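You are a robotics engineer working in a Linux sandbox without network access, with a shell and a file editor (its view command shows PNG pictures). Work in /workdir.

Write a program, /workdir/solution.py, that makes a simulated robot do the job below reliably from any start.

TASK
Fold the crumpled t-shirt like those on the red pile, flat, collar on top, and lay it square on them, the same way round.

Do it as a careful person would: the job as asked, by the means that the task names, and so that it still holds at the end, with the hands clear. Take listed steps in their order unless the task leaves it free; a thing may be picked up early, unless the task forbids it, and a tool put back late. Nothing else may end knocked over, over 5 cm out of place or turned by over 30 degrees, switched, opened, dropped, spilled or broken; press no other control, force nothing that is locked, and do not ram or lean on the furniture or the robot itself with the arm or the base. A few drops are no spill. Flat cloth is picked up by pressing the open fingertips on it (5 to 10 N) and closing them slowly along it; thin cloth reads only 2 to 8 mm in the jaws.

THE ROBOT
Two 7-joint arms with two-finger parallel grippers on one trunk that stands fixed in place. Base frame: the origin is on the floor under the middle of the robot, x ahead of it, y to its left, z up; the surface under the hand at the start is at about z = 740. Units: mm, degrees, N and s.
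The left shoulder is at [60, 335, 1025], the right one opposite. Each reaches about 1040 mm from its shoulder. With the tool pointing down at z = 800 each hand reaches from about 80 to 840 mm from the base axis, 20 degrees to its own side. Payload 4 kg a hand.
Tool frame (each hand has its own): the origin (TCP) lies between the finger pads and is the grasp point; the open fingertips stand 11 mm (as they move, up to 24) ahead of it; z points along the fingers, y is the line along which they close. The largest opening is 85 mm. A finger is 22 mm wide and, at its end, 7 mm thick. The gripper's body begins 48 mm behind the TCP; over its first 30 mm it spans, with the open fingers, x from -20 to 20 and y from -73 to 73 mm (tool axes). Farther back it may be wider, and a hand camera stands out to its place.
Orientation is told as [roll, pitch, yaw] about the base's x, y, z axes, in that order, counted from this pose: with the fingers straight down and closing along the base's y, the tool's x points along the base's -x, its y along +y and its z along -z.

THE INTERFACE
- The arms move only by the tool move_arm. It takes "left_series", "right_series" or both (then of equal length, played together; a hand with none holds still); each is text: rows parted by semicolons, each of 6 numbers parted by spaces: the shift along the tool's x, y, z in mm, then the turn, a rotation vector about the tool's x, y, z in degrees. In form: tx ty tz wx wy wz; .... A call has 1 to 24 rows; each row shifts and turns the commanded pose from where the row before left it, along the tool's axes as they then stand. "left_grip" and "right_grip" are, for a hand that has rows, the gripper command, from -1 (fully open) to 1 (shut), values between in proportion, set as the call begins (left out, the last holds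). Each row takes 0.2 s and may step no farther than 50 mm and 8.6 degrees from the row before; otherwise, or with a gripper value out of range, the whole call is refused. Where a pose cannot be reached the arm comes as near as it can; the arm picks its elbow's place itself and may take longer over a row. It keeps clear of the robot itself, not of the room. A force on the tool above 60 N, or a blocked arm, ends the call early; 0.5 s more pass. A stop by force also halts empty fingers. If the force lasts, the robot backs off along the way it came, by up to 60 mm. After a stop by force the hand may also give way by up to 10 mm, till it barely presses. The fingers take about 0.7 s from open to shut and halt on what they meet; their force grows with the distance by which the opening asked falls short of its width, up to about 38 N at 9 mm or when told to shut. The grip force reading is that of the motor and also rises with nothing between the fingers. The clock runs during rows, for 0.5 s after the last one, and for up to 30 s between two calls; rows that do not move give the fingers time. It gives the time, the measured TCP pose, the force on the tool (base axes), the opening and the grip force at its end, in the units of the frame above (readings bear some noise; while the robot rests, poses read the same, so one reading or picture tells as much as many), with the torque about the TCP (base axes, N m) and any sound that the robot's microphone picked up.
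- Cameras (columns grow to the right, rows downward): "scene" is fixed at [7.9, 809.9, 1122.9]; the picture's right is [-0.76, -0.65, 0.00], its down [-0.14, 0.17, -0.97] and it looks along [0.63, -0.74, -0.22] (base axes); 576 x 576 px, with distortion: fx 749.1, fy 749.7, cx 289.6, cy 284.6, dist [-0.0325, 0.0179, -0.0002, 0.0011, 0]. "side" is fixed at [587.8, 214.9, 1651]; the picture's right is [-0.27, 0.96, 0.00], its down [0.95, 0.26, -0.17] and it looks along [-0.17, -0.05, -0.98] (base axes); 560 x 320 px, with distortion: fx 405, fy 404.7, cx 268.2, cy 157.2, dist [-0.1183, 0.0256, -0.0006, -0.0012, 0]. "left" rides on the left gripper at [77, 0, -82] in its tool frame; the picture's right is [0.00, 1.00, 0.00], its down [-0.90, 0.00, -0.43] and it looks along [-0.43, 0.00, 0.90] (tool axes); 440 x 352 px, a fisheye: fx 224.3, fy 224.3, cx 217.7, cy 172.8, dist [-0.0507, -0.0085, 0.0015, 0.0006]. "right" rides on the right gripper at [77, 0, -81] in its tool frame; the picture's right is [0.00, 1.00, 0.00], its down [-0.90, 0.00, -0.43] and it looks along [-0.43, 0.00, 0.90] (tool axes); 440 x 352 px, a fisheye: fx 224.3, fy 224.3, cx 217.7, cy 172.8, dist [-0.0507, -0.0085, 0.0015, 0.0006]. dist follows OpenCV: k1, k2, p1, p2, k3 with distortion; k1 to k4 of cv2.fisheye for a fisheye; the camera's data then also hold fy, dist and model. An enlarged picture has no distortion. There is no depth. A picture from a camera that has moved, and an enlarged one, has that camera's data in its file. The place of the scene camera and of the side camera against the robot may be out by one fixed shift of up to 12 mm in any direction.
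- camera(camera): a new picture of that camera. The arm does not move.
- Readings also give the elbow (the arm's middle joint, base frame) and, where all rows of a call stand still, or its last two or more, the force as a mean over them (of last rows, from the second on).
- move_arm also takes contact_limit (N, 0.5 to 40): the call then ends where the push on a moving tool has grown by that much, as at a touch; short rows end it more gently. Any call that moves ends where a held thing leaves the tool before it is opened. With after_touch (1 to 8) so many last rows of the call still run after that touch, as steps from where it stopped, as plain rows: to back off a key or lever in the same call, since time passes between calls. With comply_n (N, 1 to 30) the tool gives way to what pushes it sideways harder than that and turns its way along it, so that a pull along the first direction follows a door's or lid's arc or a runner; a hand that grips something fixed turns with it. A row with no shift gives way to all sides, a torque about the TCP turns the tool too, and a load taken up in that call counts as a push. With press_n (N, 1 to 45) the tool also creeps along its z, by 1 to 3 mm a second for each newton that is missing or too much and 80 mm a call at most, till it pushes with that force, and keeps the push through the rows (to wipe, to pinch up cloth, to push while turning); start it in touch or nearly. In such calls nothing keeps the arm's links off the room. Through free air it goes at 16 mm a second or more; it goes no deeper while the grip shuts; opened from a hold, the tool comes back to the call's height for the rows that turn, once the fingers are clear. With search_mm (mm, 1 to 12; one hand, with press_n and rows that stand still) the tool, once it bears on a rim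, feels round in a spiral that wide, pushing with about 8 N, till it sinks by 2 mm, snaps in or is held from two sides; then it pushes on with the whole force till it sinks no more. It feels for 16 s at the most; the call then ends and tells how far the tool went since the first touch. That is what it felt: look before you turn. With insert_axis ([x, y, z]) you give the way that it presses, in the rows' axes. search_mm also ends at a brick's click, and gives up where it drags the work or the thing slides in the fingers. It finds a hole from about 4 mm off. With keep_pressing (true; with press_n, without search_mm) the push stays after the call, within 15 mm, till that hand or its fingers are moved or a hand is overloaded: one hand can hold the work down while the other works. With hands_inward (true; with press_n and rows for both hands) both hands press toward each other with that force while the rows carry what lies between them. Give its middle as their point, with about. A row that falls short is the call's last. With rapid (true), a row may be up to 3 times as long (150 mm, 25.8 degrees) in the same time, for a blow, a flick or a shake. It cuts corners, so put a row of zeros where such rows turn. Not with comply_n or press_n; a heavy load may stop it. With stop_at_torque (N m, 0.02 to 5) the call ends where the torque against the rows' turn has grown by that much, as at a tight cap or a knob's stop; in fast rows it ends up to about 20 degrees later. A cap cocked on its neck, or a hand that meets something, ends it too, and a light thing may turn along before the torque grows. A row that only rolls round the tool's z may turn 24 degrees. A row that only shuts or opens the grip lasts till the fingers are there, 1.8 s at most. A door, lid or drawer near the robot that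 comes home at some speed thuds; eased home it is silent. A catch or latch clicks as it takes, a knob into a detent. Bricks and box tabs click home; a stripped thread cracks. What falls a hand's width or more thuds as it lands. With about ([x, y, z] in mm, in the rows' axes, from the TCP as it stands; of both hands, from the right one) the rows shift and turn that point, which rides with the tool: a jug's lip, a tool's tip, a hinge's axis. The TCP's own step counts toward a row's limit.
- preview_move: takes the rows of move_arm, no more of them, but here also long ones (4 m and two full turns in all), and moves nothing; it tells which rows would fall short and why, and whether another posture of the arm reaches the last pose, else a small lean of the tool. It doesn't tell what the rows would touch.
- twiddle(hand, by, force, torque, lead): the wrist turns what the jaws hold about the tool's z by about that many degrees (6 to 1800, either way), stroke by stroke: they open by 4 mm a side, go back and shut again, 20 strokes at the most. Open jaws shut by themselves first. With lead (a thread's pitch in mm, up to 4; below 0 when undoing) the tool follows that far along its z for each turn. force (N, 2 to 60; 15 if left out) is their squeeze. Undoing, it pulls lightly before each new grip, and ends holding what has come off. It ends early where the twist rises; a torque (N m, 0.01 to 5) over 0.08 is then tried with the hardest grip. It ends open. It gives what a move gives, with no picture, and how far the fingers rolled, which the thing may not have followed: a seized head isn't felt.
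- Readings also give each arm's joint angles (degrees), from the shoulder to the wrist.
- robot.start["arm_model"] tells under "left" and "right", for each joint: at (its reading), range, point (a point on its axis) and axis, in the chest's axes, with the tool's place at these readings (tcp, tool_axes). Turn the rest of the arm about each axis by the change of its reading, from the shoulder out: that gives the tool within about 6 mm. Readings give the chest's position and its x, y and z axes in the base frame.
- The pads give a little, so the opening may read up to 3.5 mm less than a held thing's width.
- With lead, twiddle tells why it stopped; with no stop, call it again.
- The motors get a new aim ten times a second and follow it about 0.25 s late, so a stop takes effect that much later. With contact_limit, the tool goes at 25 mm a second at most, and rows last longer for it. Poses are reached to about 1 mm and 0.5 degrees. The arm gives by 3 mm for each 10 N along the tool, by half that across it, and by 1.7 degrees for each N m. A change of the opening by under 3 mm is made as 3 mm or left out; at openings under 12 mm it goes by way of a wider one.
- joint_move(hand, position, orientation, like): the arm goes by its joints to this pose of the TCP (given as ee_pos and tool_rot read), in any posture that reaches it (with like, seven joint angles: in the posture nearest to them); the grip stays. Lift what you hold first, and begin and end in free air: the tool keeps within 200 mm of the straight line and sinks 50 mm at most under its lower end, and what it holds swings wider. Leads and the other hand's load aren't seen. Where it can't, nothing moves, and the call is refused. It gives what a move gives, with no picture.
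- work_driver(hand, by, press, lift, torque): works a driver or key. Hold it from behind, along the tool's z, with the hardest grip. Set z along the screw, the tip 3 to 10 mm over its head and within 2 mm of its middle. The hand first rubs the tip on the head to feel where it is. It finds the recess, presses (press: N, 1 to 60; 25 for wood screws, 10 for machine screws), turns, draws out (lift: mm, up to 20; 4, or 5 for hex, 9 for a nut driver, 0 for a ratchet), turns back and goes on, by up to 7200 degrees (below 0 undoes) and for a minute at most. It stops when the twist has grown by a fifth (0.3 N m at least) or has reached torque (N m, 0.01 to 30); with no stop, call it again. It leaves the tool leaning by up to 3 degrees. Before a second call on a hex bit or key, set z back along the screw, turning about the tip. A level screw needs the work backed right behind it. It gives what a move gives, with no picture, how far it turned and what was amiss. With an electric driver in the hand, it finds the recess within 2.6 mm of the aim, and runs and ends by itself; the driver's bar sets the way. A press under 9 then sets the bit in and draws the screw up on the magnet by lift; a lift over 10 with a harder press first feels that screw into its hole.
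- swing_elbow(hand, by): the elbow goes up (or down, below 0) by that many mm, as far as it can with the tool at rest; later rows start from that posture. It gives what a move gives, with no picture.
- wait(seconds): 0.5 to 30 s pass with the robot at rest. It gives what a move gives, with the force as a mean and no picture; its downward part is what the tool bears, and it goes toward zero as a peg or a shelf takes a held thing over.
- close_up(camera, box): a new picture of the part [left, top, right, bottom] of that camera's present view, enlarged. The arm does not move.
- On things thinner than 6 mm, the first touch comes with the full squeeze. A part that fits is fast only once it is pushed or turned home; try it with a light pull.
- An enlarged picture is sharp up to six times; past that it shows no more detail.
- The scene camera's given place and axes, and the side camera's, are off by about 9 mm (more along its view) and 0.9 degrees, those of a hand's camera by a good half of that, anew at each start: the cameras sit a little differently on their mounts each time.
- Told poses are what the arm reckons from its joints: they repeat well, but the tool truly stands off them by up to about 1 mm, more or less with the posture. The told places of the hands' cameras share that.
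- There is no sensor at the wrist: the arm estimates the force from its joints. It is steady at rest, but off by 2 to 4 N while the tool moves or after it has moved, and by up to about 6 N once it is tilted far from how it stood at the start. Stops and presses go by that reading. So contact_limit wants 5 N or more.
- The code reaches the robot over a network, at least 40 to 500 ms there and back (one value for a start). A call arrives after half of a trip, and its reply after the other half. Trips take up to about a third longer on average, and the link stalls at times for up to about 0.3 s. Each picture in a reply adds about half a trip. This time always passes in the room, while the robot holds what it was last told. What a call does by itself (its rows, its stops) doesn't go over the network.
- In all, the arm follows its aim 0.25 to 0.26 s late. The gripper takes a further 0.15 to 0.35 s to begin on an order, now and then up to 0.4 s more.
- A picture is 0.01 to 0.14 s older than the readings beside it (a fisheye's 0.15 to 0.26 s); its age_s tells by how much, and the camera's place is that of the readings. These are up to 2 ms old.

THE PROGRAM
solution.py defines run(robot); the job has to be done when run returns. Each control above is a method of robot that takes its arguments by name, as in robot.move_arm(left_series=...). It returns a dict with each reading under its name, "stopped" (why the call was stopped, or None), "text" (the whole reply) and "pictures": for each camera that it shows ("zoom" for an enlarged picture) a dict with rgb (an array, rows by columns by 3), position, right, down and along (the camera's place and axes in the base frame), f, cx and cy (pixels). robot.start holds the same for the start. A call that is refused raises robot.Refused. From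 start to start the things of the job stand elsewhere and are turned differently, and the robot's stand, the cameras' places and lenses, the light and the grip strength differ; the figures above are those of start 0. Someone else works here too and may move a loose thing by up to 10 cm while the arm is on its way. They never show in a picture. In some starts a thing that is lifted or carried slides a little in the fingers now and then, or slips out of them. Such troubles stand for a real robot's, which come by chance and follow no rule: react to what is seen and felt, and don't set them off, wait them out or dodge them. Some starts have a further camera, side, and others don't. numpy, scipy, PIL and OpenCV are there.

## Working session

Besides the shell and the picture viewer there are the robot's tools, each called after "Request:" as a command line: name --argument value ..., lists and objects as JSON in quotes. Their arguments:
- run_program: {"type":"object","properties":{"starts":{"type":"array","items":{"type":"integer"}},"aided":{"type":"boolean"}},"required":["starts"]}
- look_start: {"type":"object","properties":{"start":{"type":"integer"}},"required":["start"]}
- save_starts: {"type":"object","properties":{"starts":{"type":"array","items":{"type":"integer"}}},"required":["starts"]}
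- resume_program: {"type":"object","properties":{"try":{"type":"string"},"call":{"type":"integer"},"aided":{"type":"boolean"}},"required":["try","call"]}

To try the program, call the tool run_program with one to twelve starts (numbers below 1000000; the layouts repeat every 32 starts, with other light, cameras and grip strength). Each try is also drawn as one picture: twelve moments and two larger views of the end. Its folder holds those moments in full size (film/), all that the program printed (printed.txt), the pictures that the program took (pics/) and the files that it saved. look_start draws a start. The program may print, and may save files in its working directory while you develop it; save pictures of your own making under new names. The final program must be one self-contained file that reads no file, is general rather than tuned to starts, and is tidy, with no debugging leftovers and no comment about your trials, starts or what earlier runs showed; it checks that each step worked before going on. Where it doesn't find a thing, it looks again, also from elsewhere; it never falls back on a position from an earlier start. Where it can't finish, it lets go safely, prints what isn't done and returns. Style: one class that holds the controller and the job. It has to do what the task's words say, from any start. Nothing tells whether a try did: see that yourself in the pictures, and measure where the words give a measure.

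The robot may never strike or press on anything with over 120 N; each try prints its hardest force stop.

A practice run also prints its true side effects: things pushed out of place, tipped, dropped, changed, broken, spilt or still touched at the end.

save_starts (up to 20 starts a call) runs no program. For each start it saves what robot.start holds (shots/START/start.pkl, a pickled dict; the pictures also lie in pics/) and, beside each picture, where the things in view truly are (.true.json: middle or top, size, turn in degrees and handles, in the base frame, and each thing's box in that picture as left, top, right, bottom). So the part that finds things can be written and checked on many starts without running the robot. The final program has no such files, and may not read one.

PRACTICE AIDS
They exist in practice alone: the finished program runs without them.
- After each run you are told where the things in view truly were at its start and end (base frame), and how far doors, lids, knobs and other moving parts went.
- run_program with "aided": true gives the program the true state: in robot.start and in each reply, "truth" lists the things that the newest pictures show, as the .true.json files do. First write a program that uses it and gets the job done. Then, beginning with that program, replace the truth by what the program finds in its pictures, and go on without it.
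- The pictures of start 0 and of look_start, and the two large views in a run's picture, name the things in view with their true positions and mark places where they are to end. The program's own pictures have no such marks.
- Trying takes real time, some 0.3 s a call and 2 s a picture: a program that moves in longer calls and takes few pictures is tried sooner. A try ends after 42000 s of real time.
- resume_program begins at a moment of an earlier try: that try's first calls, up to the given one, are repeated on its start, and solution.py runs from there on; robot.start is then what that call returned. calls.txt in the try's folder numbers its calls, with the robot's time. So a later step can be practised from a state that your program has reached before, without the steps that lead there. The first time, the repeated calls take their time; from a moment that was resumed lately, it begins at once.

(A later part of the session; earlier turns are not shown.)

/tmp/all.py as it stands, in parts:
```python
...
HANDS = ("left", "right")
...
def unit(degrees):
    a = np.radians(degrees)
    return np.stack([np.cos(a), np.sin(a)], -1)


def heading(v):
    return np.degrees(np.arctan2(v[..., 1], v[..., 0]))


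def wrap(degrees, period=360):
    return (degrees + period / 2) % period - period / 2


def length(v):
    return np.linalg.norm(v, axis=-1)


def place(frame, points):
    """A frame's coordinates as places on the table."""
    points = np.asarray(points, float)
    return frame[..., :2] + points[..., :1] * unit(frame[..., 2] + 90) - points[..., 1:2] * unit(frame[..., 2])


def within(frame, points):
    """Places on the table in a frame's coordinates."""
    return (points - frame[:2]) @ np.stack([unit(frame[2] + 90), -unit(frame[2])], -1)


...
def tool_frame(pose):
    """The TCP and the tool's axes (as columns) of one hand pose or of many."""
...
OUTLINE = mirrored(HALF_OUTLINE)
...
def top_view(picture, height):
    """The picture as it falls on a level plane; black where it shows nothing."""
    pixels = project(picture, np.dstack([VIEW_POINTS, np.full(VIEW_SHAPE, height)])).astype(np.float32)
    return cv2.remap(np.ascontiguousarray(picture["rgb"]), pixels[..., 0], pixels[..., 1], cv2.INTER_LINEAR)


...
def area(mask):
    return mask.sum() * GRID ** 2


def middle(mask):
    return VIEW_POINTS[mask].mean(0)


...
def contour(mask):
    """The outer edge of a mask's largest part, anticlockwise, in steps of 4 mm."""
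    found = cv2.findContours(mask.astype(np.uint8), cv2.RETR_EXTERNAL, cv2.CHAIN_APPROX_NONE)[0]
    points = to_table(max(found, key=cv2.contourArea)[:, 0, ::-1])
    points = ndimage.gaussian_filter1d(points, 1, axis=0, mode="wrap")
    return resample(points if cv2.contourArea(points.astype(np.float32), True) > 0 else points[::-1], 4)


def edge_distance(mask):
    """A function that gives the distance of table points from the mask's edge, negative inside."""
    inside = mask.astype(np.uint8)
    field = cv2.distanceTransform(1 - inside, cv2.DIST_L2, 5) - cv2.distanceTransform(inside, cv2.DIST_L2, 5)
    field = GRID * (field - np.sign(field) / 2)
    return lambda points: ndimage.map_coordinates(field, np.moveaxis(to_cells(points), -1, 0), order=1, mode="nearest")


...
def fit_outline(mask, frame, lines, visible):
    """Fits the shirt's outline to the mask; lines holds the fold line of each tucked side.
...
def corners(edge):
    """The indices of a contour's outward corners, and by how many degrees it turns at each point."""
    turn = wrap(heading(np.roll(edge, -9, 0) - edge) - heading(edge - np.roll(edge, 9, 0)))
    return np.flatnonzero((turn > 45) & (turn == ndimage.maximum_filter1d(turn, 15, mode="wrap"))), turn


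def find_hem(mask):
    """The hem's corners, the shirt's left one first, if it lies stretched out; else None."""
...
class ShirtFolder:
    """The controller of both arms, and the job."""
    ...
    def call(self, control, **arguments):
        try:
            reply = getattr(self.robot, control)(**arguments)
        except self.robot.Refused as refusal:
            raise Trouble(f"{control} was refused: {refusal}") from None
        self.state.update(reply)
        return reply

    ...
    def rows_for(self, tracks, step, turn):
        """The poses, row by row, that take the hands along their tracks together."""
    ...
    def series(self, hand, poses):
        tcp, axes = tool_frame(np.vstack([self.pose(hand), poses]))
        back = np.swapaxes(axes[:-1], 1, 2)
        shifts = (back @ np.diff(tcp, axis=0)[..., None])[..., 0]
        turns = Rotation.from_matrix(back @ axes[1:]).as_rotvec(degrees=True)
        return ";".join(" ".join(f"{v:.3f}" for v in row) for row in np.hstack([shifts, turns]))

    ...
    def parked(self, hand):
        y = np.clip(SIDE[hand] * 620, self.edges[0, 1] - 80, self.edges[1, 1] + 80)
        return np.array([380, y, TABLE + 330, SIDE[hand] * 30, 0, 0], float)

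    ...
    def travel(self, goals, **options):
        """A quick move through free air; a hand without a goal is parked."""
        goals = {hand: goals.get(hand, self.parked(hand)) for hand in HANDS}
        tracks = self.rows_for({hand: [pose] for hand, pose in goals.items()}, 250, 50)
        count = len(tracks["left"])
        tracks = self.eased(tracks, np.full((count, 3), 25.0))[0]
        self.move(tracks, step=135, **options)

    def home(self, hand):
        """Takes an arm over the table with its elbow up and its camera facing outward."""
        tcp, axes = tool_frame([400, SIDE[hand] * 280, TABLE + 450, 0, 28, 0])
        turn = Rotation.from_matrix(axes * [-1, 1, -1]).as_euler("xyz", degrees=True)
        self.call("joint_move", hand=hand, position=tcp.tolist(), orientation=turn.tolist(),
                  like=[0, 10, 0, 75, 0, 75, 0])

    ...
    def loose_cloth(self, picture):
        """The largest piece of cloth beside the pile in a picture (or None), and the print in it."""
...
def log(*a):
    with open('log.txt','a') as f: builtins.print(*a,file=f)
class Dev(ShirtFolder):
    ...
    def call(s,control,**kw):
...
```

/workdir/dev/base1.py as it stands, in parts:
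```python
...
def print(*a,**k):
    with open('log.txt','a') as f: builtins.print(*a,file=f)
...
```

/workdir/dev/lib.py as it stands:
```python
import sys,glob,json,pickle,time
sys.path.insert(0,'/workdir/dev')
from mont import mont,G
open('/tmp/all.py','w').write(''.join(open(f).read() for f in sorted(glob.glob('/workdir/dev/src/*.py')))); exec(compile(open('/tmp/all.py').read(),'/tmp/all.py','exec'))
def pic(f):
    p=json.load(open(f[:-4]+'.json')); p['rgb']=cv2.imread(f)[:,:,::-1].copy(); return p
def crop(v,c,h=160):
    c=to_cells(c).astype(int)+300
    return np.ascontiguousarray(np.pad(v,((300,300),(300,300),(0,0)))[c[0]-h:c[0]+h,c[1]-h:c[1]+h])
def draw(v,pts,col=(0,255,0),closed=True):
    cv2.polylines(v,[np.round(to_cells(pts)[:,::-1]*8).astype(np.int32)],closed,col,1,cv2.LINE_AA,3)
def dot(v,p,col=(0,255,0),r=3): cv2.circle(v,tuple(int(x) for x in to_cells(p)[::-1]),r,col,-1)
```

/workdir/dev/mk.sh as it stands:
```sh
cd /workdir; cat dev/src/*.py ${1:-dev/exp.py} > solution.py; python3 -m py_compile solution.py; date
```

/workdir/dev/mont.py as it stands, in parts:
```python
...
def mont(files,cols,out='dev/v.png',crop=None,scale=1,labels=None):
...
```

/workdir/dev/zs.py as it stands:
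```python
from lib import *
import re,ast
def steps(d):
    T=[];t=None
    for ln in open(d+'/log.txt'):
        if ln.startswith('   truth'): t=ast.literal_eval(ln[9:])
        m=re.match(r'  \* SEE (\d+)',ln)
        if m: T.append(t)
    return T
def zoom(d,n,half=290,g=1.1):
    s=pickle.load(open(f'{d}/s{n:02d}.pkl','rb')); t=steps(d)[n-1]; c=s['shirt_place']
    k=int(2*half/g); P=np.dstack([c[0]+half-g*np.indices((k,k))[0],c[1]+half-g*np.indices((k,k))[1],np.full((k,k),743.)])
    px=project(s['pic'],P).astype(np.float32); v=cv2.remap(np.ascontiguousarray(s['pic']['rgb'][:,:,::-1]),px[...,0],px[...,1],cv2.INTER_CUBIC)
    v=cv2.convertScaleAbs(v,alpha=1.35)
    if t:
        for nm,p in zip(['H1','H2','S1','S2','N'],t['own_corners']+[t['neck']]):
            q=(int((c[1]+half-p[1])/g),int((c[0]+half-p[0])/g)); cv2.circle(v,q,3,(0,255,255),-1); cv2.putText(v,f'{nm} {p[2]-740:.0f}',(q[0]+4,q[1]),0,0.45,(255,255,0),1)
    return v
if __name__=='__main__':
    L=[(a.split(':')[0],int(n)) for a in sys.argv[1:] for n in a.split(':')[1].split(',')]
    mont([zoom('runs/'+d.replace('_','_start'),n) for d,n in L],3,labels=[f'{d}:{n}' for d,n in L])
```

```bash
cd /workdir; cat > dev/st.py <<'E'
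from zs import *
class Rob: start={}; Refused=KeyError
def load(d,n):
    s=pickle.load(open(f'{d}/s{n:02d}.pkl','rb')); b=ShirtFolder(Rob); p=s.pop('pic'); vars(b).update(s); return b,p
def states(pat):
    for d in G(pat):
        T=steps(d)
        for n in range(1,len(T)+1):
            b,p=load(d,n); shirt,white=b.loose_cloth(p); yield d,n,b,p,shirt,white,T[n-1]
E
cat > dev/t2.py <<'E'
from st import *
for d,n,b,p,shirt,white,t in states('runs/016_start*'):
    if d.endswith('start3') and n>4 or d.endswith('start6') and n>6: continue
    edge,distance=contour(shirt),edge_distance(shirt); H=np.array(t['own_corners'])[:2,:2]
    for i,j in itertools.permutations(corners(edge)[0],2):
        width,up=length(edge[j]-edge[i]),heading(edge[j]-edge[i])+90
        if 230<width<345 and (j-i)%len(edge)*4<1.3*width:
            bow=distance(np.linspace(edge[i],edge[j],24)[2:-2])
            sides=[edge[(i-32)%len(edge)]-edge[(i-8)%len(edge)],edge[(j+32)%len(edge)]-edge[(j+8)%len(edge)]]
            sl=wrap(heading(np.array(sides))-up); e=min(length(H-edge[[i,j]]).max(),length(H-edge[[j,i]]).max())
            if np.abs(sl).max()<40: print(d[5:],n,'err %3.0f'%e,'w %.0f'%width,'bow',np.array([bow.min(),bow.mean(),bow.max()]),'slant',sl,'area %.0f'%(area(shirt)/1000))
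ims=[]
for d,n in [(10,15),(10,16),(10,17),(6,6),(9,6),(0,4)]:
    b,p=load(f'runs/016_start{d}',n); shirt,white=b.loose_cloth(p); v=top_view(p,743); hem=find_hem(shirt)
    t=steps(f'runs/016_start{d}')[n-1]; H=np.array(t['own_corners'])[:2,:2].mean(0); N=np.array(t['neck'])[:2]
    up=heading(N-H); fr,_,pts,err=fit_outline(shirt,np.r_[H+428*unit(up),up],{},lambda q:q[:,0]>0)
    draw(v,place(fr,OUTLINE)); ims.append(crop(v,middle(shirt),140)[:,:,::-1]); print(d,n,length(N-H),within(fr,N),within(fr,middle(white)) if white.any() else 0)
mont(ims,3,scale=1.9)
E
python3 dev/t2.py
cat > dev/exp.py <<'E'
@guarded
def run(robot):
    b=Dev(robot)
    for h in HANDS: b.home(h)
    b.travel({})
    for tr in ({'left':[[454,61,833,-20,0,0],[250,300,1200,0,0,0],[650,200,800,0,0,0]]},{'left':[[454,61,833,-20,0,0],[1250,300,1200,0,0,0]]},{'left':[[454,61,833,-20,0,0],[454,0,833,0,0,0]],'right':[[454,-261,833,-20,0,0],[454,-60,833,0,0,0]]}):
        rows=b.rows_for({h:np.array(t,float) for h,t in tr.items()},200,40); t0=time.time()
        r=robot.preview_move(**{h+'_series':b.series(h,p) for h,p in rows.items()}); log(time.time()-t0,{k:v for k,v in r.items() if k!='pictures'})
    tcp,axes=tool_frame(b.parked('left')); turn=Rotation.from_matrix(axes*[-1,1,-1]).as_euler("xyz",degrees=True)
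    b.call('joint_move',hand='left',position=tcp.tolist(),orientation=turn.tolist(),like=[140,-16,170,80,0,86,12])
    b.call('joint_move',hand='left',position=tcp.tolist(),orientation=turn.tolist(),like=[-42,16,0,80,0,86,12])
E
sh dev/mk.sh
```

```text
016_start0 1 err 113 w 259 bow [-54.3 -35.4 -14.6] slant [-35.3  18.6] area 33
016_start0 2 err 360 w 314 bow [-36.4  -8.3  14.8] slant [31.  34.1] area 46
016_start0 3 err 411 w 274 bow [-25.7 -14.7   4.6] slant [-24.   18.7] area 81
016_start0 3 err 411 w 285 bow [-63.9 -35.2  -0.2] slant [-36.7 -32.7] area 81
016_start0 3 err 314 w 314 bow [ 0.1  9.7 30.1] slant [ 12.5 -20.2] area 81
016_start0 4 err 341 w 306 bow [-35.5 -25.3  -4.9] slant [38.5 16.1] area 116
016_start0 4 err 291 w 276 bow [ 1.4 17.5 34.6] slant [ 13.1 -13.1] area 116
016_start0 5 err 323 w 305 bow [-34.8 -25.1  -5. ] slant [39.5 12.6] area 115
016_start0 5 err 273 w 266 bow [ 3.5 17.2 33.9] slant [ 15.4 -11.9] area 115
016_start0 6 err 300 w 294 bow [ 2.9 25.5 43.6] slant [ -9.7 -20.7] area 108
016_start0 6 err  19 w 268 bow [-8.6 -6.2 -1.8] slant [11.  -6.6] area 108
016_start0 6 err 322 w 338 bow [-8.  12.  37.6] slant [20.9 27.9] area 108
016_start1 1 err 118 w 265 bow [-58.9 -38.2 -16.2] slant [-35.4  17.4] area 34
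016_start2 1 err 116 w 264 bow [-57.1 -36.5 -15.6] slant [-35.4  17.1] area 34
016_start3 1 err 117 w 266 bow [-55.4 -37.  -13.6] slant [-33.5  19.5] area 34
016_start3 3 err 421 w 285 bow [-40.9 -23.6  -4.4] slant [-39.6  37.4] area 66
016_start3 3 err 235 w 298 bow [-19.   10.6  42.6] slant [36.6  8.2] area 66
016_start3 4 err 184 w 338 bow [ 2.7 13.4 28. ] slant [ 7.7 29.7] area 87
016_start4 1 err 116 w 265 bow [-55.6 -37.2 -14.5] slant [-33.7  19.3] area 34
016_start5 1 err 119 w 266 bow [-56.  -35.9 -14.1] slant [-34.3  18. ] area 34
016_start6 1 err 116 w 263 bow [-57.  -37.3 -14.5] slant [-34.7  18.5] area 33
016_start6 2 err 117 w 260 bow [-56.5 -36.  -16. ] slant [-36.   15.3] area 34
016_start6 4 err 301 w 299 bow [ 5.7 26.6 48.8] slant [ 11.7 -28.6] area 84
016_start6 4 err   7 w 278 bow [-6.6 -3.2 -0.4] slant [10.4 31.9] area 84
016_start6 6 err 390 w 314 bow [-29.1 -19.9  -1.9] slant [30.7 35.7] area 125
016_start6 6 err 325 w 319 bow [ 3.2 22.8 47.7] slant [ 13.3 -15.3] area 125
016_start6 6 err  40 w 259 bow [-4.2  0.6 16.3] slant [ 1.3 -5.2] area 125
016_start7 1 err 120 w 271 bow [-58.5 -38.3 -16.2] slant [-33.  18.] area 35
016_start7 2 err 390 w 237 bow [-21.6 -16.5  -6.5] slant [-39.6 -34.3] area 63
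016_start7 3 err 326 w 328 bow [ 1.3 18.5 43.3] slant [ 15.2 -25.1] area 95
016_start7 3 err  14 w 278 bow [-28.1 -18.3  -4.3] slant [ 4.5 23.1] area 95
016_start7 4 err 321 w 318 bow [ 4.  24.2 46.9] slant [  3.5 -22.5] area 133
016_start7 5 err 322 w 322 bow [ 5.1 24.  49.4] slant [-13.7 -19.6] area 117
016_start7 5 err   2 w 309 bow [-3.3 -1.8  0.7] slant [ 6.4 -0.7] area 117
016_start7 5 err 328 w 327 bow [ 0.7 22.2 45.4] slant [15.1 15. ] area 117
016_start8 1 err 114 w 258 bow [-54.3 -35.1 -13.6] slant [-34.9  17. ] area 33
016_start9 1 err 119 w 266 bow [-56.5 -36.5 -15.4] slant [-34.4  17. ] area 34
016_start9 4 err 287 w 335 bow [-16.5   2.2  26.9] slant [-0.4  4.9] area 99
016_start9 5 err 314 w 238 bow [ 2.9 26.2 48. ] slant [  2.  -21.4] area 101
016_start9 5 err  12 w 310 bow [-15.4 -12.7  -6.8] slant [ 0.4 -4.6] area 101
016_start9 5 err 299 w 286 bow [ 4.7 28.4 47.1] slant [17.  13.9] area 101
016_start9 6 err 300 w 300 bow [ 3.4 25.5 44.7] slant [ 28.3 -12.5] area 140
016_start9 6 err   7 w 299 bow [-4.2 -0.5  3.8] slant [-1.2 -6.8] area 140
016_start9 6 err 440 w 312 bow [-76.5 -45.5  -5.3] slant [ 32. -31.] area 140
016_start10 1 err 119 w 266 bow [-53.8 -34.6 -13.4] slant [-33.6  17.8] area 34
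016_start10 2 err 227 w 290 bow [-58.  -15.3  20.7] slant [32.3 34.9] area 59
016_start10 3 err 310 w 306 bow [-14.1  14.1  40. ] slant [ 24.  -36.7] area 61
016_start10 4 err 328 w 284 bow [ 0.2 18.1 39.6] slant [  5.1 -33.4] area 61
016_start10 4 err 264 w 333 bow [-19.4  -7.5  14.9] slant [-25.2 -34.1] area 61
016_start10 6 err 168 w 257 bow [ 1.7 31.6 44.5] slant [30.2 26.8] area 74
016_start10 10 err 305 w 242 bow [-27.9 -16.8  -7.1] slant [ -4.4 -35.3] area 47
016_start10 13 err  86 w 295 bow [ 2.  20.1 43.9] slant [-29.7   4.1] area 61
016_start10 14 err 316 w 303 bow [ 3.3 26.9 52.2] slant [-12.4 -12.4] area 106
016_start10 14 err   2 w 318 bow [-5.5 -4.7 -2.9] slant [-3.3 -1.9] area 106
016_start10 15 err   4 w 313 bow [-6.7 -6.1 -5.6] slant [-0.9 -1.5] area 140
016_start10 15 err 447 w 297 bow [-71.6 -45.7  -6.4] slant [ 25.5 -30.1] area 140
016_start10 16 err   3 w 309 bow [-7.1 -4.7 -3.1] slant [-3.2 -6.9] area 141
016_start10 17 err   7 w 295 bow [0.1 2.4 2.9] slant [ 3.6 -6.9] area 141
016_start10 17 err 443 w 310 bow [-74.  -45.8  -6.1] slant [ 29.6 -30.8] area 141
016_start10 18 err  32 w 233 bow [-5.2  0.2  5.1] slant [-3.2 -4.4] area 103
016_start10 18 err 419 w 298 bow [-75.3 -51.6 -21.3] slant [17.6 28.1] area 103
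016_start10 18 err 419 w 271 bow [-38.9 -24.7 -12.7] slant [-7.9 13.7] area 103
016_start10 19 err  33 w 236 bow [-5.8 -1.1  3.1] slant [-3.4 -3.6] area 103
016_start10 19 err 419 w 298 bow [-75.  -51.8 -20.7] slant [17.2 28. ] area 103
016_start10 19 err 419 w 270 bow [-39.5 -25.1 -12.7] slant [-8.  13.6] area 103
016_start10 22 err 142 w 334 bow [-25.9   4.1  31.5] slant [ 1.8 21.4] area 95
016_start10 22 err 142 w 296 bow [ 0.8 24.4 46.8] slant [ 9.2 30.5] area 95
016_start10 23 err 287 w 307 bow [-45.7 -31.4  -0.7] slant [39.2  5.5] area 113
016_start10 23 err 252 w 289 bow [ 5.7 27.  38.6] slant [19.9 12.4] area 113
016_start10 24 err 142 w 316 bow [ 1.6 21.5 44.6] slant [10.3 27.3] area 101
016_start11 1 err 118 w 264 bow [-56.7 -37.5 -15.1] slant [-35.5  17.7] area 34
10 15 420.4120003044632 [-6.5  5.1] [  1.1 122.3]
10 16 422.00029620842685 [-11.3   4.5] [ -8.2 119.9]
10 17 424.61776929374963 [1.3 6. ] [  1.7 122.5]
6 6 399.8577872194063 [-8.4  8.2] [  5.3 115.3]
9 6 418.7747007640266 [2.4 8.3] 0
0 4 359.3831520814519 [0.5 4. ] [  9.6 121.3]
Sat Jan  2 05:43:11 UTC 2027
```

Request:
run_program --starts '[1]' --aided true

```text
start 1: the program ran to its end; ended at 35 s after 8 calls; force stops 0; side effects: none; picture: runs/018_start1/film.png
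truly, at the start (base frame, mm): red kids t-shirt middle [451.0, -53.0, 766.0], its own corners (two of the hem, then the upper outer ends) [[467.0, -63.0, 741.0], [445.0, 0.0, 741.0], [430.0, 40.0, 745.0], [502.0, -138.0, 741.0]], the middle of its top edge [472.0, 60.0, 741.0], 24% lying open; folded kids t-shirt middle [396.0, -361.0, 771.0], turned -109.0 degrees; folded kids t-shirt middle [406.0, -359.0, 750.0], turned -112.0 degrees
truly, at the end (base frame, mm): red kids t-shirt middle [451.0, -53.0, 766.0], its own corners (two of the hem, then the upper outer ends) [[467.0, -63.0, 741.0], [445.0, 0.0, 741.0], [430.0, 40.0, 745.0], [502.0, -138.0, 741.0]], the middle of its top edge [472.0, 60.0, 741.0], 24% lying open; folded kids t-shirt middle [396.0, -361.0, 771.0], turned -109.0 degrees; folded kids t-shirt middle [406.0, -359.0, 750.0], turned -112.0 degrees
```

```bash
cd /workdir; cat runs/018_start1/log.txt | cut -c1-900
```

```text
[    5] #1 t=8.8 home 0r  L[400,280,1190,0,28,0] F[1.8,-1.8,-1.6] w85.2 q[6,-16,-5,95,4,74,-12]
[   10] #2 t=17.2 home 0r  R[400,-280,1190,0,28,0] F[0.3,0.3,-0.6] w85.2 q[7,-16,-5,95,4,74,-12]
[   11] #3 t=19.4 travel 4r  L[380,529,1071,30,0,0] F[1.4,0.9,-1.9] w85.2 q[-13,9,23,89,-4,83,6] R[379,-430,1069,-30,0,0] F[-0.7,0.4,0.6] w85.2 q[-7,3,11,95,0,82,-12]
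0.11063075065612793 {'stopped': None, 'text': 'every row is in reach', 'every row is in reach': '', 'truth': [{'name': 'red kids t-shirt', 'centre': [451.0, -53.0, 766.0], 'corners': [[348.0, 3.0, 745.0], [375.0, -119.0, 771.0], [532.0, -161.0, 747.0], [505.0, 48.0, 748.0]], 'top_z': 813.0, 'own_corners': [[467.0, -63.0, 741.0], [445.0, 0.0, 741.0], [430.0, 40.0, 745.0], [502.0, -138.0, 741.0]], 'lies_open': 0.24, 'neck': [472.0, 60.0, 741.0]}, {'name': 'folded kids t-shirt', 'centre': [396.0, -361.0, 771.0], 'size': [189.0, 229.0, 21.0], 'yaw': -109.0, 'tilt': 0, 'foot_top_z': [761.0, 782.0]}, {'name': 'folded kids t-shirt', 'centre': [406.0, -359.0, 750.0], 'size': [189.0, 229.0, 21.0], 'yaw': -112.0, 'tilt': 0, 'foot_top_z': [738.0, 762.0]}]}
0.4734678268432617 {'stopped': None, 'text': 'left hand would fall short: row 5, 6, 7, 8 (row 5: joint 4 at its end (1 is at the shoulder); short by 59.0 mm and 1.0 degrees; no clear posture reaches the last pose from here)', 'left hand would fall short': 'row 5, 6, 7, 8 (row 5: joint 4 at its end (1 is at the shoulder); short by 59.0 mm and 1.0 degrees; no clear posture reaches the last pose from here)', 'truth': [{'name': 'red kids t-shirt', 'centre': [451.0, -53.0, 766.0], 'corners': [[348.0, 3.0, 745.0], [375.0, -119.0, 771.0], [532.0, -161.0, 747.0], [505.0, 48.0, 748.0]], 'top_z': 813.0, 'own_corners': [[467.0, -63.0, 741.0], [445.0, 0.0, 741.0], [430.0, 40.0, 745.0], [502.0, -138.0, 741.0]], 'lies_open': 0.24, 'neck': [472.0, 60.0, 741.0]}, {'name': 'folded kids t-shirt', 'centre': [396.0, -361.0, 771.0], 'size': [189.0, 229.0, 21.0], 'yaw': -109.0, 'tilt': 0, 'foot_top_z': [761.0
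0.9001877307891846 {'stopped': None, 'text': 'left hand would fall short: row 5 (row 5: the arm would meet the other arm; short by 15.0 mm and 5.0 degrees; another posture of the arm reaches the last pose)\nright hand would fall short: row 5 (row 5: the arm would meet the other arm; short by 24.0 mm and 2.0 degrees; another posture of the arm reaches the last pose)', 'left hand would fall short': 'row 5 (row 5: the arm would meet the other arm; short by 15.0 mm and 5.0 degrees; another posture of the arm reaches the last pose)', 'right hand would fall short': 'row 5 (row 5: the arm would meet the other arm; short by 24.0 mm and 2.0 degrees; another posture of the arm reaches the last pose)', 'truth': [{'name': 'red kids t-shirt', 'centre': [451.0, -53.0, 766.0], 'corners': [[348.0, 3.0, 745.0], [375.0, -119.0, 771.0], [532.0, -161.0, 747.0], [505.0, 48.0, 748.0]], 'top_z': 813.0, 'own_co
[   17] #4 t=27.3  0r  L[380,530,1070,30,0,0] F[0.7,-2.3,-0.1] w85.2 q[129,-9,162,89,3,83,3]
[   22] #5 t=35.3  0r  L[380,530,1070,30,0,0] F[1.8,-2.8,0.3] w85.2 q[-34,9,-2,88,1,83,1]
```

View /workdir/dev/v.png

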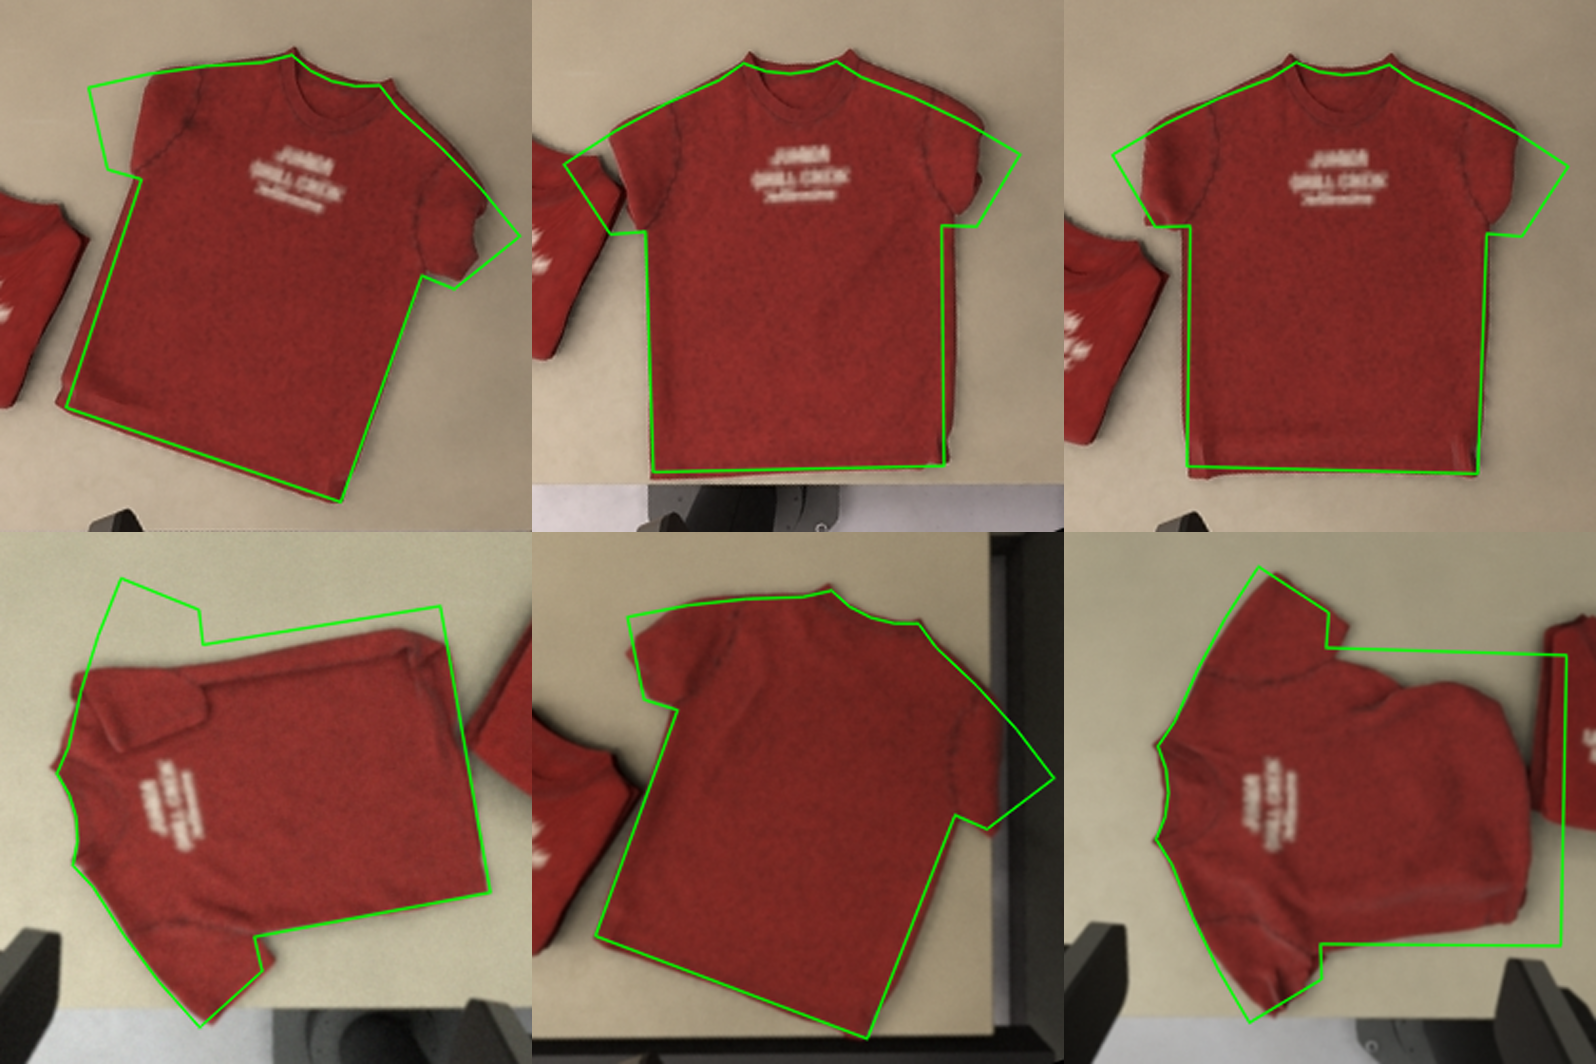

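```bash
cd /workdir; cat > dev/t2.py <<'E'
from st import *
for d,n in [(10,15),(10,16),(10,17),(9,6)]:
    b,p=load(f'runs/016_start{d}',n); shirt,white=b.loose_cloth(p)
    t=steps(f'runs/016_start{d}')[n-1]; C=np.array(t['own_corners'])[:,:2]; H=C[:2].mean(0); N=np.array(t['neck'])[:2]
    up=heading(N-H); fr=np.r_[N,up]; e=within(fr,contour(shirt))
    print(d,n,'H',within(fr,C[:2]).ravel(),'print',within(fr,middle(white)) if white.any() else 0)
    top=e[e[:,1]<110]; bot=e[(e[:,1]>380)&(np.abs(e[:,0])<120)]
    print('  top',[np.array([top[np.abs(top[:,0]-s*x).argmin(),1] for s in(1,-1)]).round() for x in(0,25,52,75,100,130,160)],'hem',bot[:,1].mean())
    print('  side',[np.array([(lambda q:q[np.abs(q[:,1]-y).argmin(),0])(e[e[:,0]*s>100]) for s in(1,-1)]).round() for y in(190,250,320,400)])
E
python3 dev/t2.py
```

```text
10 15 H [ 159.5  425.4 -159.5  415.5] print [  4.3 117.4]
  top [array([0., 0.]), array([-0., -3.]), array([ -9., -14.]), array([ 6., -0.]), array([18., 11.]), array([36., 23.]), array([49., 41.])] hem 427.3829241473317
  side [array([ 164., -155.]), array([ 163., -156.]), array([ 162., -158.]), array([ 161., -155.])]
10 16 H [ 155.5  431.2 -155.5  412.8] print [  0.5 115.5]
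  top [array([-1., -1.]), array([-2., -5.]), array([-11., -16.]), array([ 5., -1.]), array([18.,  9.]), array([34., 21.]), array([48., 34.])] hem 426.86507332274647
  side [array([ 162., -160.]), array([ 160., -162.]), array([ 158., -162.]), array([ 158., -152.])]
10 17 H [ 149.9  431.6 -149.9  417.6] print [  0.6 116.6]
  top [array([0., 0.]), array([-1., -4.]), array([-11., -15.]), array([ 3., -1.]), array([16., 11.]), array([33., 22.]), array([45., 37.])] hem 424.4520806665162
  side [array([ 163., -159.]), array([ 161., -159.]), array([ 159., -157.]), array([ 152., -148.])]
9 6 H [-145.4  419.6  145.4  417.9] print 0
  top [array([2., 2.]), array([-0., -0.]), array([-11., -10.]), array([8., 2.]), array([17., 13.]), array([30., 26.]), array([43., 43.])] hem 422.3342950513648
  side [array([ 158., -163.]), array([ 154., -164.]), array([ 153., -163.]), array([ 153., -150.])]
```

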